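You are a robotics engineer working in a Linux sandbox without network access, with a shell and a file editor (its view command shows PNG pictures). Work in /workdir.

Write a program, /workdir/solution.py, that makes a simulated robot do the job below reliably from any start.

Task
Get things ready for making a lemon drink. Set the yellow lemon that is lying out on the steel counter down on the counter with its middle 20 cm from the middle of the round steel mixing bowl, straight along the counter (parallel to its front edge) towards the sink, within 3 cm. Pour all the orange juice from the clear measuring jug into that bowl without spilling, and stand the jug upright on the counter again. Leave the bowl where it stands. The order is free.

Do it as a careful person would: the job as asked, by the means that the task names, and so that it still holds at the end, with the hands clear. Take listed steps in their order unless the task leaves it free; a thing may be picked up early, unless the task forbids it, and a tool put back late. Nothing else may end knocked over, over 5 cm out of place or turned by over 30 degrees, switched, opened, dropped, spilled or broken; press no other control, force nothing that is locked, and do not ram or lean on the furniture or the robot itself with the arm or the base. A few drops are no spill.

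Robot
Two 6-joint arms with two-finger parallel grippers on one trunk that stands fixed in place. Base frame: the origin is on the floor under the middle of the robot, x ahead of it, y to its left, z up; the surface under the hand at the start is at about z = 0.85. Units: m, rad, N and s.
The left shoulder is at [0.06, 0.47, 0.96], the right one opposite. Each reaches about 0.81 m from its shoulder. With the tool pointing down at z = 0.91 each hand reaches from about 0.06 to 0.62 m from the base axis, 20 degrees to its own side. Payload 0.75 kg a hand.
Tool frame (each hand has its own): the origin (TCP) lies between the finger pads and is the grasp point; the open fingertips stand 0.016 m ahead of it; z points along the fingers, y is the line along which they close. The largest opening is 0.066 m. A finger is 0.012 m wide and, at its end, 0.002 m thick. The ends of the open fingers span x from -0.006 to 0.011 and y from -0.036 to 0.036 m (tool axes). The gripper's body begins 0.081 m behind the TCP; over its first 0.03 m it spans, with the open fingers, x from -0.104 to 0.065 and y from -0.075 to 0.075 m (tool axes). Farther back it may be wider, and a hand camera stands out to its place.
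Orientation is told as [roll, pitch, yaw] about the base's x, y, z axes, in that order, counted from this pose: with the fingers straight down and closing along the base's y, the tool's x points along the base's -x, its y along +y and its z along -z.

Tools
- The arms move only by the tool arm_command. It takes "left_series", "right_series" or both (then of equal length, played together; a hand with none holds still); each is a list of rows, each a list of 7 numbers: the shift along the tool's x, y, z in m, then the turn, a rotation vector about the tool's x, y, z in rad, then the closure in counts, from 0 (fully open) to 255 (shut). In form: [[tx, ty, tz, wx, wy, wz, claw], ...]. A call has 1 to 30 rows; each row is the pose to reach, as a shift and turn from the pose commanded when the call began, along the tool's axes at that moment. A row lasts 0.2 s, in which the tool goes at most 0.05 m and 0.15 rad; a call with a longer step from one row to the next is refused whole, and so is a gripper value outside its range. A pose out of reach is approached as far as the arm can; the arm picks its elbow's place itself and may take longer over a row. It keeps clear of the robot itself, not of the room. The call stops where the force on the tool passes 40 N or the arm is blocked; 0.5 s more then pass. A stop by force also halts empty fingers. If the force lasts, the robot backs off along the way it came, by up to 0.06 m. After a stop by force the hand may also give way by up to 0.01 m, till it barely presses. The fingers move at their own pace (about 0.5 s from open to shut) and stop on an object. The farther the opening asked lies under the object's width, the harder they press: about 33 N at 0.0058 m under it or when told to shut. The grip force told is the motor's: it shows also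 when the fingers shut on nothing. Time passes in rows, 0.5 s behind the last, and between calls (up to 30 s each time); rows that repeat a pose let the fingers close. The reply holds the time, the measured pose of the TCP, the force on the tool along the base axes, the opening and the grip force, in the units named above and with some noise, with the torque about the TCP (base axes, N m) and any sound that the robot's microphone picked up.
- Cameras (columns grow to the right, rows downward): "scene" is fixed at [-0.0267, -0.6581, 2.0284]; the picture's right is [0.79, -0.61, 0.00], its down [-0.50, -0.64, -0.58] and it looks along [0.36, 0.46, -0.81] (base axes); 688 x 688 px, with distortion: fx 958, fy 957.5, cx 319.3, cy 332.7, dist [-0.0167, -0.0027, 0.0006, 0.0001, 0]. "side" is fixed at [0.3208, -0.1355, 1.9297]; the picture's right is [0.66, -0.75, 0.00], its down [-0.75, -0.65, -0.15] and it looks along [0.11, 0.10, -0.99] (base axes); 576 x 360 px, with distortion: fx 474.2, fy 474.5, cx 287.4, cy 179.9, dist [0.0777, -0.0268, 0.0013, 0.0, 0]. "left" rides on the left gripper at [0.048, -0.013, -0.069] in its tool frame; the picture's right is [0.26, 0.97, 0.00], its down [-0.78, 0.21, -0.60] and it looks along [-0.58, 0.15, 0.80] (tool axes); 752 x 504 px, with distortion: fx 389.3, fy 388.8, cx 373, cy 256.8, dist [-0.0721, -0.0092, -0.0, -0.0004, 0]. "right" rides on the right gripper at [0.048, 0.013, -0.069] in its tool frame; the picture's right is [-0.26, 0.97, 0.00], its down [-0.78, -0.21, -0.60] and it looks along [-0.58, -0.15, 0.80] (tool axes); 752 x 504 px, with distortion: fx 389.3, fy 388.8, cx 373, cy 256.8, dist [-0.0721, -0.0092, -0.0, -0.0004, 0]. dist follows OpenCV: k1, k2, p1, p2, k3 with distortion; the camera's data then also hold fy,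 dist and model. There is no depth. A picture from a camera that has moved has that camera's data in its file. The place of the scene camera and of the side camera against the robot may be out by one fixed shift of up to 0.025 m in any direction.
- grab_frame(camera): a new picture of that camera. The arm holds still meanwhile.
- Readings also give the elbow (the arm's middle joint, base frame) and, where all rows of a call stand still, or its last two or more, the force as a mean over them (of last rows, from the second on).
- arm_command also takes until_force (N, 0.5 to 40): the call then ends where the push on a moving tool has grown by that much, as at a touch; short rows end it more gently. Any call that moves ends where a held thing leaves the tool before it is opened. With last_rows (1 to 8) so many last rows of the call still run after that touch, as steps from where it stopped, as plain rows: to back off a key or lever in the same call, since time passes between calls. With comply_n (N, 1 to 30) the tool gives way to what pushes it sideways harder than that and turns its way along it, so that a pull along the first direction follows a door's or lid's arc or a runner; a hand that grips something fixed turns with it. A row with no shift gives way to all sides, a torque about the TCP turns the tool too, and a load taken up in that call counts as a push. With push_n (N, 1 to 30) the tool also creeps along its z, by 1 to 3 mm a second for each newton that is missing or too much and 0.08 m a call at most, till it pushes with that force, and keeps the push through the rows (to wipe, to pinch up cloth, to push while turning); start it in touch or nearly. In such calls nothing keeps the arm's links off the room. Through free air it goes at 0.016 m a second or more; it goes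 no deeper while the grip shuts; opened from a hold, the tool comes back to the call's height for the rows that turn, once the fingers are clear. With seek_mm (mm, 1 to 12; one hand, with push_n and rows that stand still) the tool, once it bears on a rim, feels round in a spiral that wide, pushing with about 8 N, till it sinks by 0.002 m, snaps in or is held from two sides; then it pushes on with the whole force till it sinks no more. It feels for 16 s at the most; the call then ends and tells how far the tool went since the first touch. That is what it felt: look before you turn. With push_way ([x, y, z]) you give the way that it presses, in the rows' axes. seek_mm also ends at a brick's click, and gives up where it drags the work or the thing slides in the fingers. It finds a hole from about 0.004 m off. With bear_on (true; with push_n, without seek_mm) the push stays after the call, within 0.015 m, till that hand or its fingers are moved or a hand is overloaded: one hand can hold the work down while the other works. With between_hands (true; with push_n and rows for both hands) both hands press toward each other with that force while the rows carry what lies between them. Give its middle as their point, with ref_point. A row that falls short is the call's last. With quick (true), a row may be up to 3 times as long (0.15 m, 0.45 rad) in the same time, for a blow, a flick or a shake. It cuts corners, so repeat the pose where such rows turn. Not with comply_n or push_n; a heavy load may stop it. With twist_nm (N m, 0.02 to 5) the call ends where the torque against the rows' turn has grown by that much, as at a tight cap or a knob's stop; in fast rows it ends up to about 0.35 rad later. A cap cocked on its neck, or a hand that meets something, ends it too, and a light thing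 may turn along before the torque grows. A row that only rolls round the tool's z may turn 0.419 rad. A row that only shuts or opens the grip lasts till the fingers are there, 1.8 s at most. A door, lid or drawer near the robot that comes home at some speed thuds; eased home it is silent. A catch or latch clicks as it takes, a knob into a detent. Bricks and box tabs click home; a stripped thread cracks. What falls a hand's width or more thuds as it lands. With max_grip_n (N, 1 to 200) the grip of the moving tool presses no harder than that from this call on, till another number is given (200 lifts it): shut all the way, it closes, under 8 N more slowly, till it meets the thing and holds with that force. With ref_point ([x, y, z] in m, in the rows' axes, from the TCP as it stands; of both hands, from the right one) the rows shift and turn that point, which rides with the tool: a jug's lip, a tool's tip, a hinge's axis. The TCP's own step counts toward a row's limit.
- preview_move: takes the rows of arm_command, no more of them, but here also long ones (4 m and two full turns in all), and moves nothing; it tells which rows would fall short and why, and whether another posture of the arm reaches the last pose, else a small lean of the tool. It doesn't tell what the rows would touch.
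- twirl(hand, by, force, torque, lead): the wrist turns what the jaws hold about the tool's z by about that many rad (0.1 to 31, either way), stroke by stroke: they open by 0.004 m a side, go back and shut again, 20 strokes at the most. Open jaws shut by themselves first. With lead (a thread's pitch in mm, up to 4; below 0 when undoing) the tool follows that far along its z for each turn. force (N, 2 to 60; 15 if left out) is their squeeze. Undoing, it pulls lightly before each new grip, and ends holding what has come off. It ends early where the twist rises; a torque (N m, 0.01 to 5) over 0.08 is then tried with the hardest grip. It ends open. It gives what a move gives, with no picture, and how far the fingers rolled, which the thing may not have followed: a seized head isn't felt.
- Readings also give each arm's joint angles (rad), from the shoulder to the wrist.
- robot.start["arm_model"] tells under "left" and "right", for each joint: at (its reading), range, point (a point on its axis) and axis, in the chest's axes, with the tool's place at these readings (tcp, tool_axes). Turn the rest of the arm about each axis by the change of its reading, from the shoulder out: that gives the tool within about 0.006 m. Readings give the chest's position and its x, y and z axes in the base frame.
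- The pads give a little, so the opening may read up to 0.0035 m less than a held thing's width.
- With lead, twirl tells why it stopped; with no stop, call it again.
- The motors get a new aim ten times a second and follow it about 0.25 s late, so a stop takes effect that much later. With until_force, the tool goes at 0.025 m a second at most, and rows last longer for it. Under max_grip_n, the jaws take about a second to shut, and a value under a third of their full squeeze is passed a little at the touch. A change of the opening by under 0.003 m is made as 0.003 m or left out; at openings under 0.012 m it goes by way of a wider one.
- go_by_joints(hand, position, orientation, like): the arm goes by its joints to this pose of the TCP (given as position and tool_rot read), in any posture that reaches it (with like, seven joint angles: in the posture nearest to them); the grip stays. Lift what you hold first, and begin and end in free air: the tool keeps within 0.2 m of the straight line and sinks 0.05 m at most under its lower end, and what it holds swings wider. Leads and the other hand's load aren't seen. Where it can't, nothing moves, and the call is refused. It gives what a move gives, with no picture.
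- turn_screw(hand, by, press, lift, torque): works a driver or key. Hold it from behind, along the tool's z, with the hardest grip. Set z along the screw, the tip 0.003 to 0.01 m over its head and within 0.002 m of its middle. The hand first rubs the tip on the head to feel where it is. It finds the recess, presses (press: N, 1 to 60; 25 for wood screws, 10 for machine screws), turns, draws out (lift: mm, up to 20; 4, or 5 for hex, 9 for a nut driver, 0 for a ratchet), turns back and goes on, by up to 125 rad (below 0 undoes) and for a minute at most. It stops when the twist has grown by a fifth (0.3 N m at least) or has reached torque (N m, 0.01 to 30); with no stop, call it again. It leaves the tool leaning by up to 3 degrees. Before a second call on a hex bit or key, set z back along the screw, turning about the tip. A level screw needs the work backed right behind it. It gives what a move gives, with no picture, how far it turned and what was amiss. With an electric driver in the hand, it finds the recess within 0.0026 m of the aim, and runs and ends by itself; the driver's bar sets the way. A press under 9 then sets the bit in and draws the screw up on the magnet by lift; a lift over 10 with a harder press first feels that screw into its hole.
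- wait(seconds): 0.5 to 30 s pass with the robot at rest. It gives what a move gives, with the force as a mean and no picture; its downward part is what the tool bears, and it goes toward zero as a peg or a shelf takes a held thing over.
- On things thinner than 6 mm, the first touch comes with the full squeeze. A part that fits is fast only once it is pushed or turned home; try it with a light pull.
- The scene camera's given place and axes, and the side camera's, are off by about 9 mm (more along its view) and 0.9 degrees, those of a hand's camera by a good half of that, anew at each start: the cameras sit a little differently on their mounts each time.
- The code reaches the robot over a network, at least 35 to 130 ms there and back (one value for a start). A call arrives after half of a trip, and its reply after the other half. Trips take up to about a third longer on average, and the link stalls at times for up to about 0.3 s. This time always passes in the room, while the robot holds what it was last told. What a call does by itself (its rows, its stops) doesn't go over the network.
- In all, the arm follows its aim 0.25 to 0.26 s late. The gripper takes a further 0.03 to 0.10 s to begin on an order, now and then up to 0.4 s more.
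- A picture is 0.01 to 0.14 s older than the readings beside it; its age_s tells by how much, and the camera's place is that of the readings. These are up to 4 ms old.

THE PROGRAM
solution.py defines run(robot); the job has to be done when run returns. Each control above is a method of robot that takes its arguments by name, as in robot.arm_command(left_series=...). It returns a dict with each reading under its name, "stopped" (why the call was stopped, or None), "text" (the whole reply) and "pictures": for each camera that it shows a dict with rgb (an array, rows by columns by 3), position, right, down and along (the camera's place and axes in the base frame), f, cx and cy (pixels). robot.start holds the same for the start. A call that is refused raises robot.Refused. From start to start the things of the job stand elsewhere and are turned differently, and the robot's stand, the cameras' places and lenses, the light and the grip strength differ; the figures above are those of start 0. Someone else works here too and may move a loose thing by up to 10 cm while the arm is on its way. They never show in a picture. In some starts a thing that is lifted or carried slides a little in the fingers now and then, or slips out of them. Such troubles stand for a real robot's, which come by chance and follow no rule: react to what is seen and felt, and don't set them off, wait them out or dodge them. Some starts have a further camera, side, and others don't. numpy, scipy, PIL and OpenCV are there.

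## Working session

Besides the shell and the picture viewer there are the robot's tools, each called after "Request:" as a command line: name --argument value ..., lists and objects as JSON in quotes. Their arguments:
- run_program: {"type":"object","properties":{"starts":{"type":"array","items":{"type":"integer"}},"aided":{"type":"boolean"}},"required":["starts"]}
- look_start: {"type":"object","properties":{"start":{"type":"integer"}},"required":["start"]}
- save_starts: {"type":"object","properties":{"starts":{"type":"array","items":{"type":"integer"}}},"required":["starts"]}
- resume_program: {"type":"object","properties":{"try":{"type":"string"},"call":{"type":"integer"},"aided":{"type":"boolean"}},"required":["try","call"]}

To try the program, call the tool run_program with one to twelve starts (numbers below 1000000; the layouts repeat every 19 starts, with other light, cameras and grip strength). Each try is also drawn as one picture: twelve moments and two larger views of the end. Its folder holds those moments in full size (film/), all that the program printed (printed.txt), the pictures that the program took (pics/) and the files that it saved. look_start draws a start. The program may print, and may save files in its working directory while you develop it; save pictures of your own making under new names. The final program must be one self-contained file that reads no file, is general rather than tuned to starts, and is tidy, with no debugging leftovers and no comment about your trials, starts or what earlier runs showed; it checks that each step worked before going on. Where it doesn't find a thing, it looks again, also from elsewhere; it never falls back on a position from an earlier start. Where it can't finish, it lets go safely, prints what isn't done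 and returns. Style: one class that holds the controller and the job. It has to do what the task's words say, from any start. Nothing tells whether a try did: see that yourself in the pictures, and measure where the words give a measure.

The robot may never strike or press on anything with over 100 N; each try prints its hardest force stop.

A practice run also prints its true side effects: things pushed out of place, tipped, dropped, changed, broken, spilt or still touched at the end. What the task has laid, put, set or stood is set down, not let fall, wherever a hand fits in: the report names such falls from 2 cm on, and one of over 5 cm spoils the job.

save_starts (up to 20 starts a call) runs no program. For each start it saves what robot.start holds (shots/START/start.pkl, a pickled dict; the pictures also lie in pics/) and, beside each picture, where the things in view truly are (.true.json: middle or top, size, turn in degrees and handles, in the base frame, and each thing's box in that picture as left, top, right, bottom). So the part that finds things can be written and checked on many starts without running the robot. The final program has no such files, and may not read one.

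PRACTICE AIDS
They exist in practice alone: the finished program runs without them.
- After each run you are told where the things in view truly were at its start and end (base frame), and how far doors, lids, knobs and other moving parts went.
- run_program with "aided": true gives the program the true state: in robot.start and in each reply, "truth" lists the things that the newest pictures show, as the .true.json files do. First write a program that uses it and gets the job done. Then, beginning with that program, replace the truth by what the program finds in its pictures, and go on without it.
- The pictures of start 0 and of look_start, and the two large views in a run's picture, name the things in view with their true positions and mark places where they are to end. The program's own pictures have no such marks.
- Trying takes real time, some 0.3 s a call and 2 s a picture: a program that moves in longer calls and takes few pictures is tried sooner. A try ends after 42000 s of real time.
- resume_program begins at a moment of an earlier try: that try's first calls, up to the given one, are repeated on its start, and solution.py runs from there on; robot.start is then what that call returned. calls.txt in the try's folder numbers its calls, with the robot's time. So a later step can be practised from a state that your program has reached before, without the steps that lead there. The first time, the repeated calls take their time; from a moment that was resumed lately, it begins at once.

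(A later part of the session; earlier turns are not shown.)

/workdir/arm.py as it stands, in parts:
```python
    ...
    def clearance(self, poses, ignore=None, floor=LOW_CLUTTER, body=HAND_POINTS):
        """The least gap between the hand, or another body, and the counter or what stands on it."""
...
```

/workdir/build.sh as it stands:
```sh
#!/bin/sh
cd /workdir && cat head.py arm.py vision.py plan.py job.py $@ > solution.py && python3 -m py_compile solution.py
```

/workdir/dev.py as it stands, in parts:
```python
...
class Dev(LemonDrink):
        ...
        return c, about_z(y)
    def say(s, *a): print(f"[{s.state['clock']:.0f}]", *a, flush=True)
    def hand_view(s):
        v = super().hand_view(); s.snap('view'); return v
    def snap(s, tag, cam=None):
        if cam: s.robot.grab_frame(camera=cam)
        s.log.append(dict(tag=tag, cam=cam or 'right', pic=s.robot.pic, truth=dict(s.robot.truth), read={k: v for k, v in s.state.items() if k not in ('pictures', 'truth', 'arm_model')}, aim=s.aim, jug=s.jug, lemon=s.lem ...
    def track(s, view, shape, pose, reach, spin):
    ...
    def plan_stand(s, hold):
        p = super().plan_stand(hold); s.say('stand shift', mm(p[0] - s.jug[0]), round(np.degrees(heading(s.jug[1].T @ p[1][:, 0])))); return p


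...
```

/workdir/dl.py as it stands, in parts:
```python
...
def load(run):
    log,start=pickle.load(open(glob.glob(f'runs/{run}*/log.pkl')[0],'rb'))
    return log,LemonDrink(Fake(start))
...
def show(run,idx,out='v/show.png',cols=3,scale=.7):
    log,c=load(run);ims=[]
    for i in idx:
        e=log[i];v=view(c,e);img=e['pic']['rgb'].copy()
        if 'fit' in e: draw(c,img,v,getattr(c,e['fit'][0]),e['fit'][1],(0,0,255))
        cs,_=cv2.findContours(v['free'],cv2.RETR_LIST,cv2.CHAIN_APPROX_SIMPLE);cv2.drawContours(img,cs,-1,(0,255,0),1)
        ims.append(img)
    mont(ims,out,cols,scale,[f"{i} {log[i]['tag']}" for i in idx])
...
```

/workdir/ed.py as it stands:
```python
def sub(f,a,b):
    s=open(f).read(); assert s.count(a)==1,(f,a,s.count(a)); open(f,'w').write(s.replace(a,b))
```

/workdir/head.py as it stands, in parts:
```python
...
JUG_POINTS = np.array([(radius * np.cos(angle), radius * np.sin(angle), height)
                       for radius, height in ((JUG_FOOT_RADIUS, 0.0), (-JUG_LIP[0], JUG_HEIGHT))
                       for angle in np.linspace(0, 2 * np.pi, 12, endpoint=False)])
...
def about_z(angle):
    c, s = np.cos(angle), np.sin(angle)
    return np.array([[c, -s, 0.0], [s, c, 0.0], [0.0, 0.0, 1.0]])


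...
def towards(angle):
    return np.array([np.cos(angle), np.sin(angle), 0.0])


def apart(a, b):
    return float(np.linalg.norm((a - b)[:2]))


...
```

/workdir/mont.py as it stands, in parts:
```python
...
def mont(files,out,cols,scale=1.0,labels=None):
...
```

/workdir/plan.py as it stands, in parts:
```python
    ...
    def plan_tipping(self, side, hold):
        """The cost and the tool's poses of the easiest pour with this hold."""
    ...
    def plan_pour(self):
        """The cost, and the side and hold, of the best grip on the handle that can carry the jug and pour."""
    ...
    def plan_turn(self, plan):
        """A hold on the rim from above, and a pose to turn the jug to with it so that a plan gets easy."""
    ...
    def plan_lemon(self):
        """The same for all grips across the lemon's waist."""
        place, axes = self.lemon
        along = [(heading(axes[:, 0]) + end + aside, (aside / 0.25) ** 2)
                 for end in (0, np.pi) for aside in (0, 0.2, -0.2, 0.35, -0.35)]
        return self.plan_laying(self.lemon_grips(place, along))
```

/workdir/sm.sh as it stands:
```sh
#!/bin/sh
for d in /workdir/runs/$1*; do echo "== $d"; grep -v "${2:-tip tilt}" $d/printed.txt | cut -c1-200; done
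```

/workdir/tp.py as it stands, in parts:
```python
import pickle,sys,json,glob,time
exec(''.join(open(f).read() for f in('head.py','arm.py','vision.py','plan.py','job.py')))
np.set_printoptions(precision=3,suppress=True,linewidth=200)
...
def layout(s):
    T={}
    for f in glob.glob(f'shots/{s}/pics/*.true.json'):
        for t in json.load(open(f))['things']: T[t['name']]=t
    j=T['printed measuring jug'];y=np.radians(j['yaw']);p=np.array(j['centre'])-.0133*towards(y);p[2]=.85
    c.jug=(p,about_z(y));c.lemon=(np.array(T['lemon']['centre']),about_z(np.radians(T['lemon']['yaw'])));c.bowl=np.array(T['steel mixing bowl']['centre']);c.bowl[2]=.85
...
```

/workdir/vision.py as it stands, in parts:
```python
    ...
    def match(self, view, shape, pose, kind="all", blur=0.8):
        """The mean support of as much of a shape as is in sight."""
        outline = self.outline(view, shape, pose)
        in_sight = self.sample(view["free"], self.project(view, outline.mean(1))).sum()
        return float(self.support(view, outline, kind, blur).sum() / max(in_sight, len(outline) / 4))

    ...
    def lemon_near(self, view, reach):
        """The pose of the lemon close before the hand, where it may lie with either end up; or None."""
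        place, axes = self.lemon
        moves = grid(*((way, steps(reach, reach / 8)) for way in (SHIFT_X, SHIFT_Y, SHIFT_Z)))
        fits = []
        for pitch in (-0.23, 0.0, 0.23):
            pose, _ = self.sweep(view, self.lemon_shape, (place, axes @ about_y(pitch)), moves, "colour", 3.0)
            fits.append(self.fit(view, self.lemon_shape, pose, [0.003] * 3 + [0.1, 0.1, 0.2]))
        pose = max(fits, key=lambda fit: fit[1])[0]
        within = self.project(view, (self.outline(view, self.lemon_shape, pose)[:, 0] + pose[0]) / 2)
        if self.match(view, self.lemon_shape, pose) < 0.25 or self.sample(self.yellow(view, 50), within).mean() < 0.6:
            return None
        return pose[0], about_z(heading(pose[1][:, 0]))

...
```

```bash
cd /workdir; ./sm.sh 014 | awk '/^==/{n=0} {n++; if(n<26) print}'
```

```text
== /workdir/runs/014_start33
[4]   track bowl_shape #0 rate 0.43 shift [44, -30, 2] rot [-4.5 -4.4  1.4]
[4] bowl [0.508 0.108 0.85 ] mount [6, 1, -7] 0.57 shifts {'scene': [20, -12, 0], 'side': [18, 1, 0]} ('err', [2, 12])
[11]   jug_in #1 match 0.48 juice 0.51
[11] jug [ 0.436 -0.382  0.849] 123 level 0.028 ('err', [7, 0, 0], 1)
[15]   track filled_jug_shape #2 rate 0.47 shift [-9, -25, -8] rot [-6.6 -0.1  1.2]
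pour_juice: the jug stands awkwardly for the wrist
[19] lemon [ 0.435 -0.135  0.879] miss {'scene': [-73, -46], 'side': [-74, -41]} ('true miss', [-71, -43], 'tilt', 0)
[19] take lemon bearing 67 dip 65
[27]   lemon_near #3 ([2, -18, -14], 63, 0.35)
[31]   lemon_near #4 ([-5, 3, 2], 73, 0.32)
[33]   lemon_near #5 ([-1, 3, 1], 74, 0.27)
[37] took lemon w 0.0522 13.7 ('nudged', [2, 0, 1], 'tcp-lemon', [-7, 3, -9])
[46]   down lemon [0.515, -0.107, 0.878] tilt 0 foot 0.85 trail [-3, -1, 1]
[50]   free [([0.515, -0.107, 0.878], -137.0, 0), ([0.422, -0.371, 0.922], 122.0, 0)]
[56] lemon [ 0.509 -0.103  0.879] miss {'scene': [7, -5], 'side': [5, -2]} ('true miss', [9, -3], 'tilt', 0)
[60]   jug_in #10 match 0.49 juice 0.42
[60] jug [ 0.436 -0.384  0.85 ] 123 level 0.028 ('err', [7, -2, 0], 1)
[60] TURN JUG for plan_pour
[67]   track filled_jug_shape #11 rate 0.35 shift [17, -4, 17] rot [-4.  -4.4  1.1]
[76]   track filled_jug_shape #12 rate 0.41 shift [-1, -21, -11] rot [-2.7 -1.7  0.3]
[80]   track filled_jug_shape #13 rate 0.40 shift [-9, 2, 5] rot [-0.2  2.9 -0.2]
[84]   track filled_jug_shape #14 rate 0.49 shift [-7, 1, -1] rot [-0.8  3.3  0.2]
[87]   pre-shut jug [0, 0, 0] 0 handle in read tool [95, 25, 35]
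[88] took jug w 0.0038 q [-5. 71. 92.] dip 90 twist [4.  4.4 0. ] ('nudged', [0, 0, 0], 0)
== /workdir/runs/014_start51
[6]   track bowl_shape #0 rate 0.43 shift [-14, -2, 1] rot [0.6 1.6 1.1]
[6] bowl [0.475 0.098 0.85 ] mount [4, 1, -12] 0.55 shifts {'scene': [1, 5, 0], 'side': [-13, -16, 0]} ('err', [9, -2])
[12]   jug_in #1 match 0.51 juice 0.49
[12] jug [ 0.49  -0.3    0.852] -76 level 0.026 ('err', [3, -3, 2], -5)
[12] TURN JUG for plan_pour
[20]   track filled_jug_shape #2 rate 0.33 shift [5, 11, -3] rot [ 1.9 -3.3  2.4]
[27]   track filled_jug_shape #3 rate 0.61 shift [-3, -9, -1] rot [-1.6  2.  -0.1]
[32]   track filled_jug_shape #4 rate 0.60 shift [-3, -2, -4] rot [-1.5  2.3  0.4]
[36]   track filled_jug_shape #5 rate 0.47 shift [-4, -2, -4] rot [-1.9  0.4 -0.9]
[40]   pre-shut jug [0, 0, 0] 0 handle in read tool [-90, 31, 40]
[42] took jug w 0.0027 q [ 1. 73. 74.] dip 90 twist [-2.   3.2  0. ] ('nudged', [-10, 5, 1], 9)
[50]   down printed measuring jug [0.488, -0.304, 0.923] tilt 1 foot 0.849 trail [1, 0, 0]
[54]   free [([0.392, -0.129, 0.878], -69.0, 0), ([0.488, -0.303, 0.922], -88.0, 0)]
[59]   jug_in #10 match 0.51 juice 0.49
[59] jug [ 0.492 -0.293  0.852] -93 level 0.026 ('err', [4, -3, 2], -5)
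[63]   track filled_jug_shape #11 rate 0.38 shift [-2, 12, 6] rot [ 2.6 -0.7  0.7]
[70]   track filled_jug_shape #12 rate 0.45 shift [-9, 11, -2] rot [1.8 1.4 0.7]
[76]   track filled_jug_shape #13 rate 0.40 shift [0, 3, 1] rot [1.7 0.4 0.4]
[79]   track filled_jug_shape #14 rate 0.40 shift [0, 3, 2] rot [ 2.  -0.5 -0.1]
[82]   pre-shut jug [2, 0, 0] 0 handle in read tool [-11, -7, 9]
[84] took jug w 0.0097 q [-123.   22.  141.] dip 32 twist [-2.7  0.7  0. ] ('nudged', [3, 0, 1], 0)
[92]    staged tilt 7 read 2 centre true-read [6, -3, -9] gap (36, 'lipz', 170, 'lip', [-64, -137]) trail [1, 3, 9] F 19 w 0.0093
[92] tip span 0.569 bowl [0.475 0.099 0.85 ]
[134] stand shift [-32, -39, 0] 0
== /workdir/runs/014_start52
[4]   track bowl_shape #0 rate 0.42 shift [38, 14, 0] rot [-3.7 -4.3  2.1]
[4] bowl [0.51  0.107 0.85 ] mount [1, -2, -3] 0.48 shifts {'scene': [19, 44, 0], 'side': [4, 29, 0]} ('err', [4, 11])
[12]   jug_in #1 match 0.45 juice 0.58
[12] jug [ 0.437 -0.381  0.849] 124 level 0.031 ('err', [8, 1, 0], 2)
[16]   track filled_jug_shape #2 rate 0.45 shift [-10, -24, -7] rot [-6.5 -0.4  1. ]
pour_juice: the jug stands awkwardly for the wrist
[21] lemon [ 0.441 -0.139  0.879] miss {'scene': [-68, -47], 'side': [-71, -45]} ('true miss', [-71, -43], 'tilt', 0)
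[21] take lemon bearing 54 dip 65
[29]   lemon_near #3 ([-1, -11, -10], 74, 0.31)
[32]   lemon_near #4 ([-5, 4, 1], 74, 0.25)
[35]   lemon_near #5 ([-2, 2, 1], 71, 0.28)
[43] took lemon w 0.053 14.3 ('nudged', [3, -2, 1], 'tcp-lemon', [-7, 3, -8])
[53]   down lemon [0.507, -0.109, 0.88] tilt 14 foot 0.84 trail [1, 0, 3]
[57]   free [([0.501, -0.104, 0.878], -124.0, 25), ([0.422, -0.371, 0.922], 122.0, 0)]
[63] lemon [ 0.497 -0.101  0.879] miss {'scene': [-3, -2], 'side': [-5, -2]} ('true miss', [-5, 0], 'tilt', 25)
[67]   jug_in #10 match 0.46 juice 0.41
[67] jug [ 0.436 -0.382  0.85 ] 124 level 0.0305 ('err', [7, 1, 1], 2)
[67] TURN JUG for plan_pour
[75]   track filled_jug_shape #11 rate 0.31 shift [19, -4, 18] rot [-3.9 -4.3  0.7]
[83]   track filled_jug_shape #12 rate 0.42 shift [-3, -20, -10] rot [-1.9 -2.2 -0.2]
[87]   track filled_jug_shape #13 rate 0.36 shift [5, -7, -11] rot [-1.7 -1.6  0.8]
[91]   track filled_jug_shape #14 rate 0.35 shift [0, -4, 9] rot [-0.9 -1.  -0.5]
[94]   pre-shut jug [0, 0, 0] 0 handle in read tool [100, 29, 19]
[96] took jug w 0.0025 q [-5. 68. 91.] dip 90 twist [3.9 4.3 0. ] ('nudged', [-1, -10, 0], -10)
```

```bash
cd /workdir; python3 -c "
from dl import *
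log,c=load('014_start33')
print([(i,e['tag']) for i,e in enumerate(log)])"; python3 dl.py 014_start33 22 23 24 25 27 33
```

```text
[(0, 'view'), (1, 'view'), (2, 'view'), (3, 'view'), (4, 'view'), (5, 'view'), (6, 'pre'), (7, 'shut'), (8, 'down'), (9, 'free'), (10, 'view'), (11, 'view'), (12, 'view'), (13, 'view'), (14, 'view'), (15, 'pre'), (16, 'shut'), (17, 'down'), (18, 'free'), (19, 'view'), (20, 'view'), (21, 'view'), (22, 'view'), (23, 'view'), (24, 'pre'), (25, 'shut'), (26, 'staged'), (27, 'inhand'), (28, 'tip'), (29, 'tip'), (30, 'tip'), (31, 'tip'), (32, 'tip'), (33, 'inhand2'), (34, 'down'), (35, 'free'), (36, 'view')]
```

View /workdir/v/show.png

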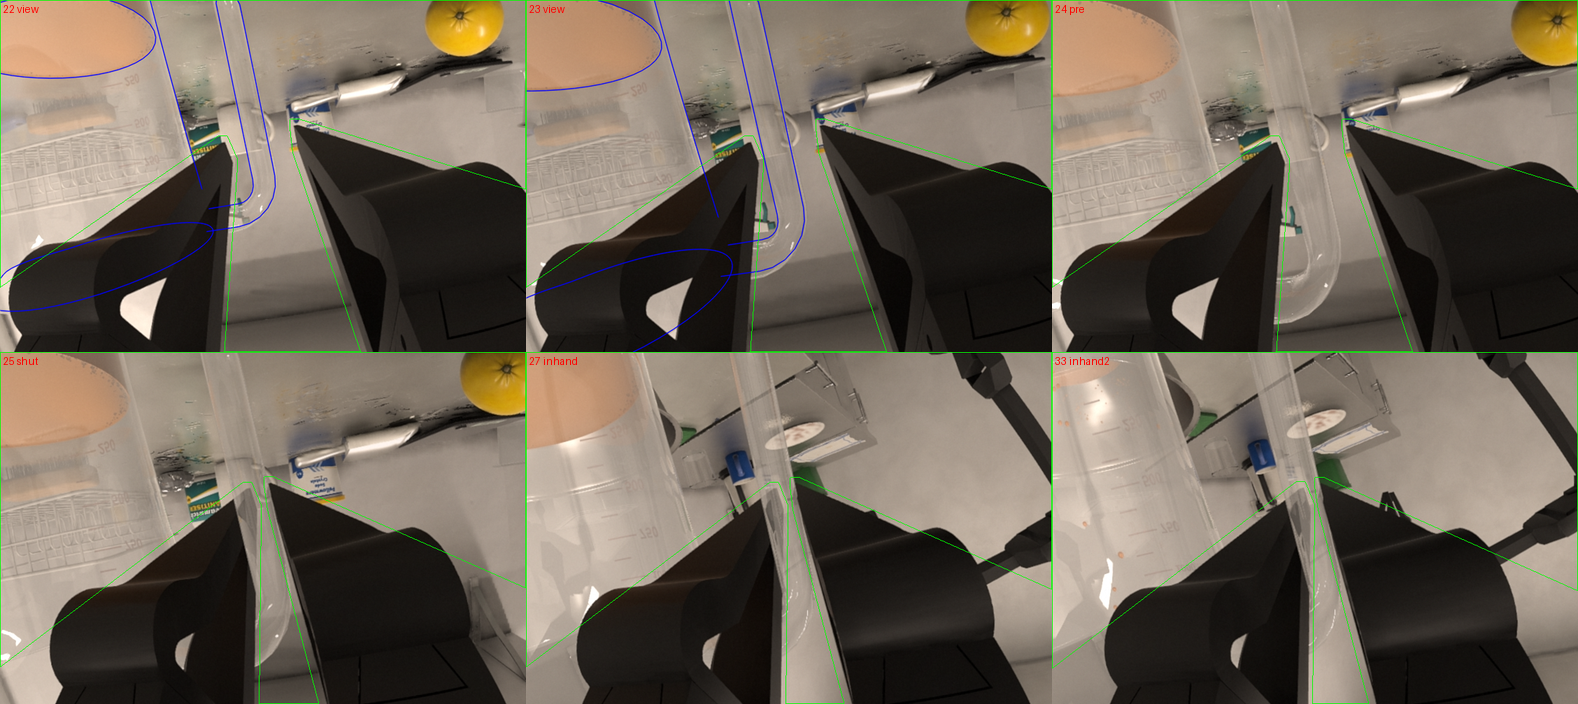

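```bash
cd /workdir; python3 -c "
from dl import *
log,c=load('014_start33')
mont([log[i]['pic']['rgb'] for i in (33,34,35,36)],'v/show.png',2,1.0,['33','34','35','36'])
print(log[36]['truth']['printed measuring jug']); print(log[36]['truth']['steel mixing bowl']); print(log[0]['truth']['printed measuring jug'])"
```

```text
{'name': 'printed measuring jug', 'centre': [0.426, -0.376, 0.922], 'size': [0.173, 0.12, 0.145], 'yaw': 95.0, 'tilt': 0, 'foot_top_z': [0.85, 0.995], 'handles': [[0.42, -0.296, 0.93]]}
{'name': 'steel mixing bowl', 'centre': [0.506, 0.096, 0.912], 'size': [0.26, 0.256, 0.125], 'yaw': -90.0, 'tilt': 0, 'foot_top_z': [0.85, 0.975]}
{'name': 'printed measuring jug', 'centre': [0.422, -0.371, 0.922], 'size': [0.173, 0.12, 0.145], 'yaw': 122.0, 'tilt': 0, 'foot_top_z': [0.85, 0.995], 'handles': [[0.38, -0.303, 0.93]]}
```

View /workdir/v/show.png

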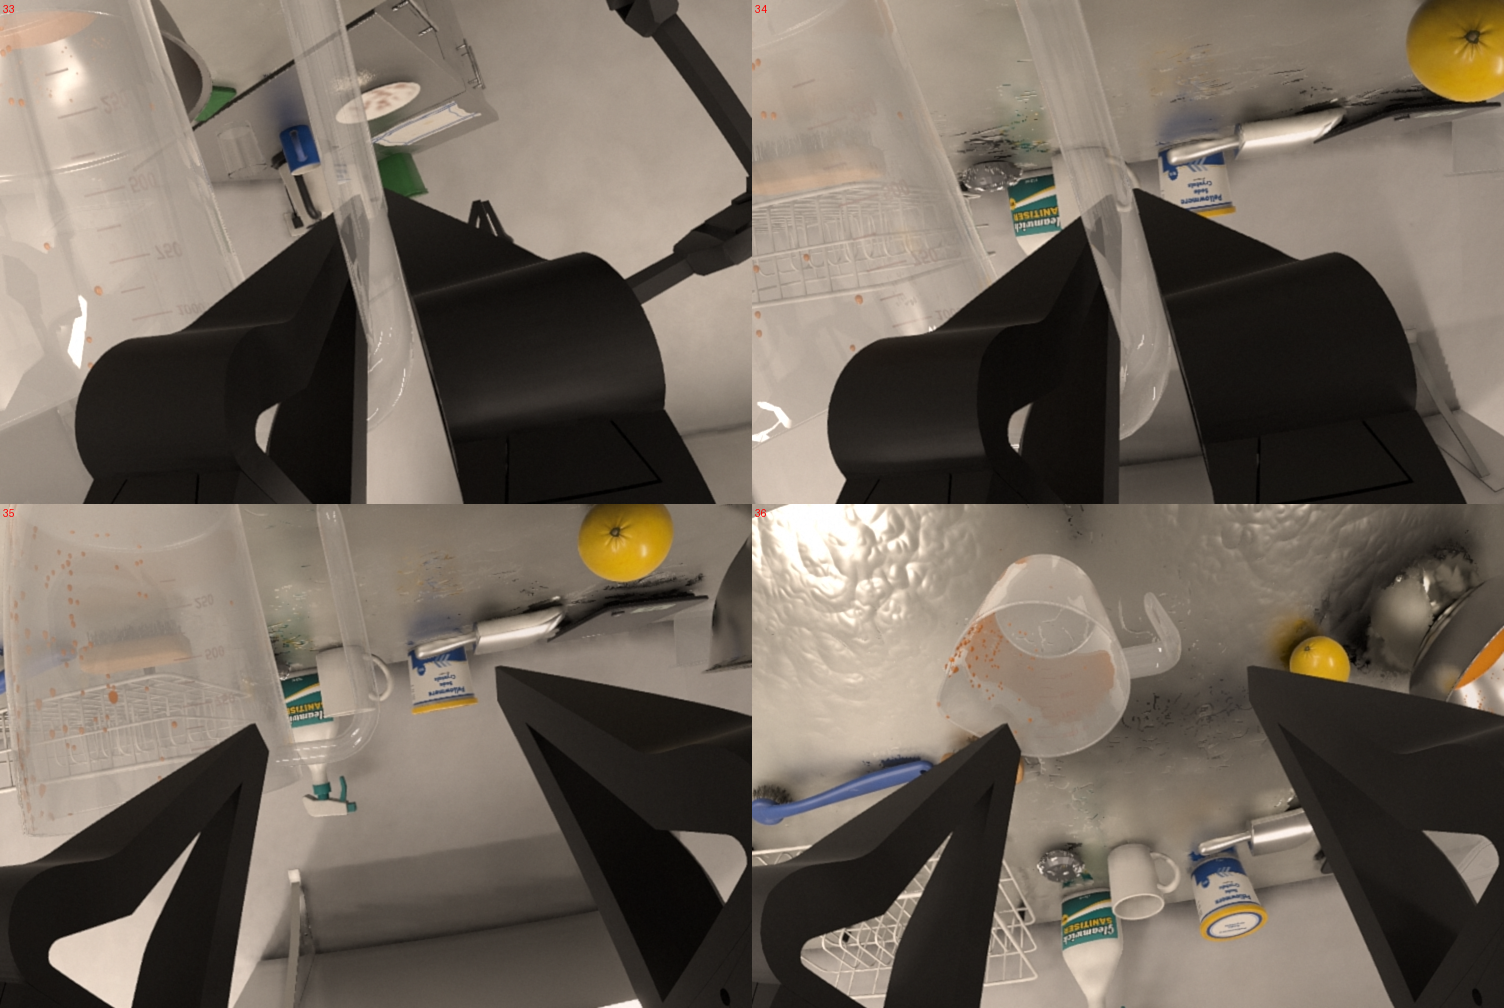

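```bash
cd /workdir; python3 - <<'EOF'
from ed import sub
sub('vision.py', "self.match(view, self.lemon_shape, pose) < 0.25 or", "self.match(view, self.lemon_shape, pose) < 0.15 or")
EOF
cat > t12.py <<'EOF'
from tp import *
rng=np.random.default_rng(int(sys.argv[1]))
def jug_gap(p):
    pl,ax=c.jug
    return min(apart(p,pl+x*ax[:,0])-r for x,r in ((0,.06),(-.05,.024),(.08,.022)))
bad=0;n=0
for s in range(19):
    out=[]
    for k in range(4):
        layout(s);L=c.lemon
        while True:
            d=rng.uniform(.04,.1)*towards(rng.uniform(0,6.3));p=L[0]+d
            if apart(p,c.bowl)>.13+.035 and jug_gap(p)>.04 and p[0]>.33: break
        c.lemon=(p,L[1]);cost=c.plan_lemon()[0]
        if not np.isfinite(cost):
            side,hold=c.plan_pour()[1] or (0,None);j0=c.jug
            if hold:
                c.aim=c.plan_tipping(side,hold)[1][0];c.jug=c.plan_stand(hold)
            c2=c.plan_lemon()[0];c.jug=None;c3=c.plan_lemon()[0];c.jug=j0
            out.append(('X',round(c2,1),round(c3,1),'bowl',round(apart(p,c.bowl),3),'jug',round(jug_gap(p),3),p[:2].round(2).tolist()))
        else: out.append(round(cost,1))
    print(s,out,flush=True)
EOF
time python3 t12.py 1
```

```text
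0 [np.float64(0.2), np.float64(0.2), np.float64(0.2), np.float64(0.2)]
1 [np.float64(1.5), np.float64(1.4), np.float64(0.6), np.float64(1.8)]
2 [np.float64(0.5), np.float64(1.4), np.float64(4.6), np.float64(1.9)]
3 [np.float64(7.1), np.float64(9.4), np.float64(7.3), np.float64(4.5)]
4 [np.float64(0.2), np.float64(0.2), np.float64(0.2), np.float64(0.5)]
5 [np.float64(2.4), np.float64(4.2), np.float64(7.3), np.float64(4.7)]
6 [np.float64(0.2), np.float64(0.2), np.float64(0.2), np.float64(1.6)]
7 [np.float64(0.2), np.float64(0.8), np.float64(2.0), np.float64(0.2)]
8 [np.float64(0.8), np.float64(1.0), np.float64(0.3), np.float64(1.3)]
9 [np.float64(0.4), np.float64(0.3), np.float64(0.3), np.float64(0.4)]
10 [np.float64(9.4), np.float64(8.9), np.float64(1.1), np.float64(0.3)]
11 [np.float64(1.4), np.float64(1.0), np.float64(1.4), np.float64(1.5)]
12 [np.float64(6.4), np.float64(1.5), np.float64(5.4), np.float64(2.0)]
13 [np.float64(2.3), np.float64(2.7), np.float64(8.8), np.float64(6.3)]
14 [np.float64(0.2), np.float64(0.6), np.float64(1.1), np.float64(0.8)]
15 [np.float64(1.6), np.float64(1.3), np.float64(8.7), np.float64(1.2)]
16 [np.float64(5.8), np.float64(4.9), np.float64(5.6), np.float64(3.2)]
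17 [np.float64(0.6), np.float64(2.7), np.float64(0.2), np.float64(0.6)]
18 [np.float64(0.4), np.float64(0.2), np.float64(0.6), np.float64(1.2)]
real	0m9.809s
user	0m9.710s
sys	0m0.062s
```

```bash
cd /workdir; cat > t13.py <<'EOF'
from tp import *
rng=np.random.default_rng(1)
for r in (.17,.16,.15,.14,.13,.12):
    res=[]
    for s in range(19):
        layout(s);L=c.lemon;c.jug=None
        p=c.bowl+r*towards(rng.uniform(-2.3,-1.2));p[2]=L[0][2]
        c.lemon=(p,about_z(rng.uniform(0,3.14)));res.append(round(float(c.plan_lemon()[0]),0))
    print(r,res)
# jug moved
for s in range(19):
    out=[]
    for k in range(3):
        layout(s);J=c.jug
        while True:
            p=J[0]+rng.uniform(.04,.1)*towards(rng.uniform(0,6.3));c.jug=(p,J[1])
            if p[0]>.36 and c.clearance([c.jug],'jug',-1,JUG_POINTS)>.01 and c.clearance([(p+J[1]@[.09,0,0.03],J[1])],'jug',-1,np.zeros((1,3)))>.02: break
        cost=c.plan_pour()[0]
        out.append(round(float(cost),1) if np.isfinite(cost) else ('X',p[:2].round(2).tolist(),c.plan_turn(c.plan_pour) is not None))
    print(s,out,flush=True)
EOF
time python3 t13.py
```

```text
0.17 [inf, 7.0, 2.0, 2.0, 9.0, 4.0, inf, 2.0, 2.0, 2.0, 3.0, inf, inf, 3.0, 7.0, 5.0, inf, inf, 4.0]
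0.16 [10.0, inf, 6.0, 7.0, 8.0, inf, inf, inf, 7.0, inf, inf, 10.0, inf, 7.0, 8.0, inf, 7.0, 6.0, inf]
0.15 [inf, inf, 8.0, 11.0, inf, inf, 6.0, 11.0, inf, 9.0, 11.0, 11.0, 7.0, 8.0, 7.0, 8.0, inf, 9.0, inf]
0.14 [inf, 6.0, 6.0, inf, 7.0, 7.0, 7.0, 6.0, 8.0, inf, inf, inf, 10.0, 8.0, 8.0, inf, inf, 12.0, inf]
0.13 [inf, inf, 7.0, inf, inf, inf, inf, inf, inf, inf, inf, 7.0, 10.0, inf, 8.0, inf, inf, inf, inf]
0.12 [inf, inf, 10.0, 8.0, 9.0, inf, inf, inf, 11.0, inf, inf, inf, inf, 8.0, 10.0, inf, inf, inf, inf]
0 [2.2, 2.2, 2.3]
1 [3.1, 3.1, 3.1]
2 [0.9, 1.9, 0.9]
3 [2.7, 2.3, 3.1]
4 [0.7, 0.7, 0.7]
5 [4.3, 4.4, 4.4]
6 [3.5, 3.5, 3.5]
7 [2.9, 3.0, 3.0]
8 [0.7, 0.7, 0.7]
9 [('X', [0.58, -0.17], True), ('X', [0.58, -0.19], True), 5.7]
10 [('X', [0.39, -0.2], True), 2.7, 2.8]
11 [1.5, 1.5, 1.5]
12 [2.9, 3.2, 3.0]
13 [0.7, ('X', [0.44, -0.28], True), 0.8]
14 [1.7, ('X', [0.4, -0.34], True), 3.0]
15 [2.4, 2.4, 2.4]
16 [4.4, 4.4, 4.4]
17 [0.9, 1.9, 0.9]
18 [1.9, 1.9, 1.9]
real	2m4.423s
user	2m0.142s
sys	0m0.095s
```

```bash
cd /workdir; python3 - <<'EOF'
from ed import sub
sub('dev.py', """    def say(s, *a): print(f"[{s.state['clock']:.0f}]", *a, flush=True)""", """    def say(s, *a):
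        with open('dev.txt', 'a') as f: print(f"[{s.state['clock']:.0f}]", *a, file=f)
    def succeeds(s, step):
        r = super().succeeds(step)
        if not r: s.say('FAILED', step.__name__)
        return r""")
EOF
cat > sm.sh <<'EOF'
#!/bin/sh
for d in /workdir/runs/$1*; do echo "== $d"; cat $d/printed.txt | cut -c1-200; grep -v "${2:-tip tilt}" $d/dev.txt | cut -c1-200; done
EOF
cat > brief.py <<'EOF'
import sys,glob,re
for d in sorted(glob.glob(f'runs/{sys.argv[1]}*')):
    try: L=open(d+'/dev.txt').read().splitlines()
    except OSError: print(d,'no log'); continue
    f=lambda pat:[m.group(1) for l in L for m in [re.search(pat,l)] if m]
    gaps=[int(x) for x in f(r'gap \((-?\d+)')]
    lips=[max(abs(int(a)) for a in m.split(',')) for l in L if 'tip tilt' in l and int(l.split('tilt')[1].split()[0])>60 for m in re.findall(r"'lip', \[(.*?)\]",l)]
    print(d[5:],'L',int(d.split('start')[1])%19,'| jug w',f(r'took jug w (\S+)'),'wmin',min(f(r' w (0\.\d+)$') or ['-']),'nudge',f(r"took jug.*nudged', (.*)\)"),'stagedtilt',f(r'staged tilt (\d+)'),'gap',min(gaps or [0]),'lip',max(lips or [0]),'downtilt',f(r'down printed.*tilt (\d+)'),'| rates',min(f(r'track filled.*rate (\S+)') or ['-']),min(f(r'lemon_near.*, (0\.\d+)\)') or ['-']),'| lem',f(r"took lemon.*nudged', (\[.*?\])"),f(r"true miss', (\[.*?\])")[-1:],f(r'\] (FAILED.*|TURN.*|REGAIN.*|FLIP.*)'),f(r'END (.*)'))
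EOF
./build.sh dev.py && echo ok
```

```text
ok
```

Request:
run_program --starts '[39,40,42,44,46,49,53,55,56,57]' --aided true

```text
start 39: the program ran to its end; ended at 517 s after 250 calls; force stops 0; side effects: milk jug tipped; spilled 9 ml or g; something was spilt; picture: runs/015_start39/film.png
truly, at the start (base frame, m): lemon middle [0.314, -0.042, 0.878], turned -102.0 degrees; steel counter top top [0.625, -0.33, 0.85], turned -90.0 degrees; printed measuring jug middle [0.323, -0.283, 0.922], turned 72.0 degrees; steel mixing bowl middle [0.471, 0.209, 0.912], turned -90.0 degrees; nail brush middle [0.543, -0.4, 0.867], turned -102.0 degrees; dish brush middle [0.553, -0.59, 0.87], turned -86.0 degrees; scouring pad middle [0.6, 0.47, 0.855]
truly, at the end (base frame, m): lemon middle [0.473, 0.005, 0.878], turned -136.0 degrees; steel counter top top [0.625, -0.33, 0.85], turned -90.0 degrees; printed measuring jug middle [0.572, 0.056, 0.898], turned 102.0 degrees; steel mixing bowl middle [0.471, 0.209, 0.912], turned -90.0 degrees; scouring pad middle [0.6, 0.47, 0.855]
truly, parts that move: fridge power switch turns from -9 (shut) to 9 (open) degrees: 9 at the start, 9 to 9 on the way, 9 at the end; kitchen scale tare button slides from 0 (shut) to 2 (open) mm: -0 at the start, -0 to -0 on the way, -0 at the end; first fridge door turns from 0 (shut) to 105 (open) degrees: 0 at the start, 0 to 0 on the way, 0 at the end; fridge thermostat dial turns from -60 (shut) to 60 (open) degrees: 0 at the start, 0 to 0 on the way, 0 at the end
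pour_juice: what the hand held has slipped out
pour_juice: the jug was not found standing upright
pour_juice: the jug was not found standing upright
pour_juice: the jug was not found standing upright
pour_juice: the jug was not found standing upright
pour_juice: the jug was not found standing upright
pour_juice: the jug was not found standing upright
pour_juice: the jug was not found standing upright
Not done: the jug was not seen standing upright and empty.

start 40: the program ran to its end; ended at 174 s after 107 calls; force stops 0; side effects: none; picture: runs/015_start40/film.png
truly, at the start (base frame, m): lemon middle [0.369, -0.124, 0.878], turned -46.0 degrees; steel counter top top [0.625, -0.43, 0.85], turned -90.0 degrees; printed measuring jug middle [0.345, -0.326, 0.922], turned 51.0 degrees; steel mixing bowl middle [0.487, 0.105, 0.912], turned -90.0 degrees; nail brush middle [0.56, -0.5, 0.867], turned -102.0 degrees; scouring pad middle [0.6, 0.37, 0.855]
truly, at the end (base frame, m): lemon middle [0.492, -0.099, 0.878], turned 44.0 degrees; steel counter top top [0.625, -0.43, 0.85], turned -90.0 degrees; printed measuring jug middle [0.349, -0.328, 0.922], turned 51.0 degrees; steel mixing bowl middle [0.487, 0.105, 0.912], turned -90.0 degrees; scouring pad middle [0.6, 0.37, 0.855]
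truly, parts that move: kitchen scale tare button slides from 0 (shut) to 2 (open) mm: -0 at the start, -0 to -0 on the way, -0 at the end; fridge power switch turns from -9 (shut) to 9 (open) degrees: 9 at the start, 9 to 9 on the way, 9 at the end; fridge thermostat dial turns from -60 (shut) to 60 (open) degrees: 0 at the start, 0 to 0 on the way, 0 at the end; first fridge door turns from 0 (shut) to 105 (open) degrees: 0 at the start, 0 to 0 on the way, 0 at the end

start 42: the program ran to its end; ended at 167 s after 102 calls; force stops 0; side effects: none; picture: runs/015_start42/film.png
truly, at the start (base frame, m): lemon middle [0.32, -0.1, 0.878], turned -90.0 degrees; steel counter top top [0.625, -0.43, 0.85], turned -90.0 degrees; printed measuring jug middle [0.368, -0.459, 0.922], turned 10.0 degrees; steel mixing bowl middle [0.461, 0.087, 0.912], turned -90.0 degrees; scouring pad middle [0.6, 0.37, 0.855]
truly, at the end (base frame, m): lemon middle [0.468, -0.112, 0.878], turned -104.0 degrees; steel counter top top [0.625, -0.43, 0.85], turned -90.0 degrees; printed measuring jug middle [0.368, -0.463, 0.922], turned 9.0 degrees; steel mixing bowl middle [0.461, 0.087, 0.912], turned -90.0 degrees; scouring pad middle [0.6, 0.37, 0.855]
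truly, parts that move: kitchen scale tare button slides from 0 (shut) to 2 (open) mm: -0 at the start, -0 to -0 on the way, -0 at the end; first fridge door turns from 0 (shut) to 105 (open) degrees: 0 at the start, 0 to 0 on the way, 0 at the end

start 44: the program ran to its end; ended at 171 s after 103 calls; force stops 0; side effects: none; picture: runs/015_start44/film.png
truly, at the start (base frame, m): lemon middle [0.406, -0.094, 0.878], turned -123.0 degrees; steel counter top top [0.675, -0.38, 0.85], turned -90.0 degrees; printed measuring jug middle [0.439, -0.298, 0.922], turned 58.0 degrees; steel mixing bowl middle [0.506, 0.194, 0.912], turned -90.0 degrees; nail brush middle [0.61, -0.45, 0.867], turned -102.0 degrees
truly, at the end (base frame, m): lemon middle [0.513, -0.001, 0.878], turned -133.0 degrees; steel counter top top [0.675, -0.38, 0.85], turned -90.0 degrees; printed measuring jug middle [0.44, -0.301, 0.922], turned 59.0 degrees; steel mixing bowl middle [0.506, 0.194, 0.912], turned -90.0 degrees
truly, parts that move: fridge power switch turns from -9 (shut) to 9 (open) degrees: 9 at the start, 9 to 9 on the way, 9 at the end; fridge thermostat dial turns from -60 (shut) to 60 (open) degrees: 0 at the start, 0 to 0 on the way, 0 at the end; first fridge door turns from 0 (shut) to 105 (open) degrees: 0 at the start, 0 to 0 on the way, 0 at the end; kitchen scale tare button slides from 0 (shut) to 2 (open) mm: -0 at the start, -0 to -0 on the way, -0 at the end

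start 46: the program ran to its end; ended at 182 s after 109 calls; force stops 0; side effects: none; picture: runs/015_start46/film.png
truly, at the start (base frame, m): lemon middle [0.402, -0.146, 0.878], turned 91.0 degrees; steel counter top top [0.625, -0.43, 0.85], turned -90.0 degrees; printed measuring jug middle [0.352, -0.397, 0.922], turned 9.0 degrees; steel mixing bowl middle [0.456, 0.093, 0.912], turned -90.0 degrees; scouring pad middle [0.6, 0.37, 0.855]
truly, at the end (base frame, m): lemon middle [0.457, -0.112, 0.878], turned 45.0 degrees; steel counter top top [0.625, -0.43, 0.85], turned -90.0 degrees; printed measuring jug middle [0.353, -0.392, 0.922], turned 9.0 degrees; steel mixing bowl middle [0.456, 0.093, 0.912], turned -90.0 degrees; scouring pad middle [0.6, 0.37, 0.855]
truly, parts that move: kitchen scale tare button slides from 0 (shut) to 2 (open) mm: -0 at the start, -0 to -0 on the way, -0 at the end; first fridge door turns from 0 (shut) to 105 (open) degrees: 0 at the start, 0 to 0 on the way, 0 at the end

start 49: the program ran to its end; ended at 177 s after 109 calls; force stops 0; side effects: none; picture: runs/015_start49/film.png
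truly, at the start (base frame, m): lemon middle [0.356, -0.099, 0.878], turned 106.0 degrees; steel counter top top [0.625, -0.38, 0.85], turned -90.0 degrees; printed measuring jug middle [0.465, -0.29, 0.922], turned 12.0 degrees; steel mixing bowl middle [0.478, 0.142, 0.912], turned -90.0 degrees; nail brush middle [0.548, -0.45, 0.867], turned -102.0 degrees; scouring pad middle [0.6, 0.42, 0.855]; dish brush middle [0.558, -0.64, 0.87], turned -86.0 degrees
truly, at the end (base frame, m): lemon middle [0.478, -0.062, 0.878], turned 82.0 degrees; steel counter top top [0.625, -0.38, 0.85], turned -90.0 degrees; printed measuring jug middle [0.465, -0.29, 0.922], turned 11.0 degrees; steel mixing bowl middle [0.478, 0.142, 0.912], turned -90.0 degrees; scouring pad middle [0.6, 0.42, 0.855]
truly, parts that move: sanitiser bottle trigger turns from 0 (shut) to 20 (open) degrees: -0 at the start, -0 to -0 on the way, -0 at the end; kitchen scale tare button slides from 0 (shut) to 2 (open) mm: -0 at the start, -0 to -0 on the way, -0 at the end

start 53: the program ran to its end; ended at 177 s after 109 calls; force stops 0; side effects: none; picture: runs/015_start53/film.png
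truly, at the start (base frame, m): lemon middle [0.35, -0.047, 0.878], turned -50.0 degrees; steel counter top top [0.675, -0.33, 0.85], turned -90.0 degrees; printed measuring jug middle [0.446, -0.242, 0.922], turned 169.0 degrees; steel mixing bowl middle [0.503, 0.174, 0.912], turned -90.0 degrees; nail brush middle [0.597, -0.4, 0.867], turned -102.0 degrees; dish brush middle [0.607, -0.59, 0.87], turned -86.0 degrees
truly, at the end (base frame, m): lemon middle [0.496, -0.019, 0.878], turned -127.0 degrees; steel counter top top [0.675, -0.33, 0.85], turned -90.0 degrees; printed measuring jug middle [0.452, -0.234, 0.922], turned 172.0 degrees; steel mixing bowl middle [0.503, 0.174, 0.912], turned -90.0 degrees
truly, parts that move: fridge power switch turns from -9 (shut) to 9 (open) degrees: 9 at the start, 9 to 9 on the way, 9 at the end; fridge thermostat dial turns from -60 (shut) to 60 (open) degrees: 0 at the start, 0 to 0 on the way, 0 at the end; first fridge door turns from 0 (shut) to 105 (open) degrees: 0 at the start, 0 to 0 on the way, 0 at the end; kitchen scale tare button slides from 0 (shut) to 2 (open) mm: -0 at the start, -0 to -0 on the way, -0 at the end

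start 55: the program ran to its end; ended at 166 s after 107 calls; force stops 0; side effects: none; picture: runs/015_start55/film.png
truly, at the start (base frame, m): lemon middle [0.389, -0.1, 0.878], turned -90.0 degrees; steel counter top top [0.675, -0.43, 0.85], turned -90.0 degrees; printed measuring jug middle [0.451, -0.426, 0.922], turned -114.0 degrees; steel mixing bowl middle [0.502, 0.101, 0.912], turned -90.0 degrees
truly, at the end (base frame, m): lemon middle [0.504, -0.096, 0.878], turned -135.0 degrees; steel counter top top [0.675, -0.43, 0.85], turned -90.0 degrees; printed measuring jug middle [0.465, -0.428, 0.922], turned -121.0 degrees; steel mixing bowl middle [0.502, 0.101, 0.912], turned -90.0 degrees
truly, parts that move: kitchen scale tare button slides from 0 (shut) to 2 (open) mm: -0 at the start, -0 to -0 on the way, -0 at the end; fridge power switch turns from -9 (shut) to 9 (open) degrees: 9 at the start, 9 to 9 on the way, 9 at the end; fridge thermostat dial turns from -60 (shut) to 60 (open) degrees: 0 at the start, 0 to 0 on the way, 0 at the end; first fridge door turns from 0 (shut) to 105 (open) degrees: 0 at the start, 0 to 0 on the way, 0 at the end

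start 56: the program ran to its end; ended at 164 s after 107 calls; force stops 0; side effects: none; picture: runs/015_start56/film.png
truly, at the start (base frame, m): lemon middle [0.304, -0.05, 0.878], turned -90.0 degrees; steel counter top top [0.625, -0.38, 0.85], turned -90.0 degrees; printed measuring jug middle [0.374, -0.369, 0.922], turned 93.0 degrees; steel mixing bowl middle [0.465, 0.17, 0.912], turned -90.0 degrees; nail brush middle [0.544, -0.45, 0.867], turned -102.0 degrees; scouring pad middle [0.6, 0.42, 0.855]; dish brush middle [0.554, -0.64, 0.87], turned -86.0 degrees
truly, at the end (base frame, m): lemon middle [0.465, -0.024, 0.878], turned -136.0 degrees; steel counter top top [0.625, -0.38, 0.85], turned -90.0 degrees; printed measuring jug middle [0.375, -0.375, 0.922], turned 90.0 degrees; steel mixing bowl middle [0.465, 0.17, 0.912], turned -90.0 degrees; scouring pad middle [0.6, 0.42, 0.855]
truly, parts that move: fridge power switch turns from -9 (shut) to 9 (open) degrees: 9 at the start, 9 to 9 on the way, 9 at the end; kitchen scale tare button slides from 0 (shut) to 2 (open) mm: -0 at the start, -0 to -0 on the way, -0 at the end; fridge thermostat dial turns from -60 (shut) to 60 (open) degrees: 0 at the start, 0 to 0 on the way, 0 at the end; first fridge door turns from 0 (shut) to 105 (open) degrees: 0 at the start, 0 to 0 on the way, 0 at the end

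start 57: the program ran to its end; ended at 176 s after 112 calls; force stops 0; side effects: none; picture: runs/015_start57/film.png
truly, at the start (base frame, m): lemon middle [0.372, -0.073, 0.878], turned -173.0 degrees; steel counter top top [0.625, -0.38, 0.85], turned -90.0 degrees; printed measuring jug middle [0.512, -0.251, 0.922], turned -142.0 degrees; steel mixing bowl middle [0.486, 0.18, 0.912], turned -90.0 degrees; nail brush middle [0.56, -0.45, 0.867], turned -102.0 degrees; scouring pad middle [0.6, 0.42, 0.855]; dish brush middle [0.57, -0.64, 0.87], turned -86.0 degrees
truly, at the end (base frame, m): lemon middle [0.49, -0.015, 0.878], turned -134.0 degrees; steel counter top top [0.625, -0.38, 0.85], turned -90.0 degrees; printed measuring jug middle [0.514, -0.247, 0.922], turned -140.0 degrees; steel mixing bowl middle [0.486, 0.18, 0.912], turned -90.0 degrees; scouring pad middle [0.6, 0.42, 0.855]
truly, parts that move: kitchen scale tare button slides from 0 (shut) to 2 (open) mm: -0 at the start, -0 to -0 on the way, -0 at the end
```

```bash
cd /workdir; python3 brief.py 015; head -32 runs/015_start39/dev.txt | cut -c1-200
```

```text
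015_start39 L 1 | jug w ['0.008'] wmin 0.0042 nudge ['[1, 1, 1], 1'] stagedtilt ['9'] gap 39 lip 95 downtilt ['13'] | rates 0.33 0.27 | lem ['[2, 0, 1]'] ['[2, -4]'] ['FAILED pour_juice', 'FAILED pour_juice', 'FAILED pour_juice', 'FAILED pour_juice', 'FAILED pour_juice', 'FAILED pour_juice', 'FAILED pour_juice', 'FAILED pour_juice'] ['fmax 35 cpu 185']
015_start40 L 2 | jug w ['0.0087'] wmin 0.0084 nudge ['[1, -1, 0], -1'] stagedtilt ['6'] gap 26 lip 19 downtilt ['1'] | rates 0.29 0.4 | lem ['[0, 0, 0]'] ['[5, -4]'] [] ['fmax 32 cpu 33']
015_start42 L 4 | jug w ['0.0095'] wmin 0.0088 nudge ['[2, -3, 1], -1'] stagedtilt ['10'] gap 6 lip 25 downtilt ['1'] | rates 0.30 0.26 | lem ['[1, 0, 1]'] ['[7, 1]'] [] ['fmax 32 cpu 32']
015_start44 L 6 | jug w ['0.0088'] wmin 0.0086 nudge ['[2, 1, 1], 0'] stagedtilt ['4'] gap 33 lip 53 downtilt ['2'] | rates 0.26 0.28 | lem ['[1, 0, 1]'] ['[7, 5]'] [] ['fmax 34 cpu 34']
015_start46 L 8 | jug w ['0.0095'] wmin 0.0091 nudge ['[0, 5, 1], 0'] stagedtilt ['1'] gap 40 lip 36 downtilt ['0'] | rates 0.43 0.42 | lem ['[1, 0, 1]'] ['[1, -5]'] [] ['fmax 31 cpu 32']
015_start49 L 11 | jug w ['0.0092'] wmin 0.0088 nudge ['[-1, 0, 1], 0'] stagedtilt ['7'] gap 31 lip 26 downtilt ['1'] | rates 0.41 0.36 | lem ['[-2, -1, 1]'] ['[0, -4]'] [] ['fmax 32 cpu 32']
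015_start53 L 15 | jug w ['0.0087'] wmin 0.0084 nudge ['[1, 2, 1], 0'] stagedtilt ['9'] gap 42 lip 63 downtilt ['2'] | rates 0.34 0.27 | lem ['[1, 1, 0]'] ['[-7, 7]'] [] ['fmax 28 cpu 32']
015_start55 L 17 | jug w ['0.0097'] wmin 0.0082 nudge ['[4, -5, 1], 5'] stagedtilt ['4'] gap 33 lip 19 downtilt ['4'] | rates 0.23 0.33 | lem ['[3, 0, 1]'] ['[2, 3]'] [] ['fmax 36 cpu 32']
015_start56 L 18 | jug w ['0.0086'] wmin 0.0057 nudge ['[2, 0, 1], 0'] stagedtilt ['4'] gap 30 lip 43 downtilt ['9'] | rates 0.30 0.28 | lem ['[-2, 0, 1]'] ['[0, 6]'] [] ['fmax 33 cpu 32']
015_start57 L 0 | jug w ['0.009'] wmin 0.0087 nudge ['[0, 0, 0], 0'] stagedtilt ['3'] gap 37 lip 17 downtilt ['1'] | rates 0.28 0.31 | lem ['[0, 0, 0]'] ['[4, 5]'] [] ['fmax 36 cpu 33']
[7]   track bowl_shape #0 rate 0.44 shift [26, -9, 2] rot [-3.9 -4.8  0.3]
[7] bowl [0.472 0.22  0.85 ] mount [2, 9, -4] 0.51 shifts {'scene': [14, 27, 0], 'side': [-15, -3, 0]} ('err', [1, 11])
[14]   jug_in #1 match 0.50 juice 0.47
[14] jug [ 0.331 -0.293  0.852] 75 level 0.027 ('err', [12, 3, 2], 3)
[20]   track filled_jug_shape #2 rate 0.47 shift [11, 4, 18] rot [-2.5 -3.   1.8]
[26]   track filled_jug_shape #3 rate 0.33 shift [-7, 7, -1] rot [-0.3  0.5 -0.7]
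[30]   track filled_jug_shape #4 rate 0.34 shift [-2, -3, 2] rot [-0.4  0.8 -1.8]
[33]   track filled_jug_shape #5 rate 0.37 shift [-4, -1, 2] rot [-0.6  0.9 -1.2]
[36]   pre-shut jug [0, 0, 0] 0 handle in read tool [9, -20, 4]
[38] took jug w 0.008 q [-77.  72. 129.] dip 25 twist [2.5 3.1 0. ] ('nudged', [1, 1, 1], 1)
[50]    staged tilt 9 read 1 centre true-read [5, -17, -10] gap (59, 'lipz', 150, 'lip', [-91, -142]) trail [1, 0, 10] F 11 w 0.0061
[50] tip span 0.577 bowl [0.574 0.148 0.85 ]
[58]    tip tilt 49 read 41 centre true-read [-2, -13, 0] gap (39, 'lipz', 114, 'lip', [58, -94]) trail [0, -3, 16] F 29 w 0.0061
[65]    tip tilt 75 read 67 centre true-read [-1, -14, 8] gap (60, 'lipz', 76, 'lip', [60, -84]) trail [-1, -5, 9] F 3 w 0.0061
[71]    tip tilt 99 read 92 centre true-read [3, -17, 13] gap (40, 'lipz', 35, 'lip', [59, -85]) trail [0, -5, 11] F 28 w 0.0057
[78]    tip tilt 120 read 115 centre true-read [6, -23, 15] gap (52, 'lipz', 49, 'lip', [64, -92]) trail [1, -5, 8] F 18 w 0.0053
[91]    tip tilt 63 read 60 centre true-read [-2, -25, 3] gap (52, 'lipz', 96, 'lip', [66, -95]) trail [-11, -11, 44] F 10 w 0.0042
[95] FAILED pour_juice
[95]   down printed measuring jug [0.362, 0.004, 1.106] tilt 13 foot 1.013 trail [-5, -8, 22]
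[99]   free [([0.314, -0.042, 0.878], -102.0, 0), ([0.311, -0.045, 1.092], -180.0, 57)]
[104] lemon [ 0.32  -0.031  0.879] miss {'scene': [-150, -45], 'side': [-157, -57]} ('true miss', [-157, -51], 'tilt', 0)
[104] take lemon bearing 80 dip 65
[111]   lemon_near #17 ([-2, -17, -6], 80, 0.33)
[114]   lemon_near #18 ([-5, 4, 0], 83, 0.27)
[117]   lemon_near #19 ([-2, 4, 0], 84, 0.33)
[122] took lemon w 0.0524 12.4 ('nudged', [2, 0, 1], 'tcp-lemon', [-5, 2, -5])
[131]   down lemon [0.473, 0.005, 0.878] tilt 0 foot 0.85 trail [-3, -2, 1]
[136]   free [([0.473, 0.005, 0.878], -136.0, 0), ([0.572, 0.056, 0.898], 102.0, 86)]
[141] lemon [0.463 0.004 0.879] miss {'scene': [-3, -6], 'side': [2, -8]} ('true miss', [2, -4], 'tilt', 0)
[146]   jug_in #24 None
[153]   jug_in #25 None
[156]   jug_in #26 None
```

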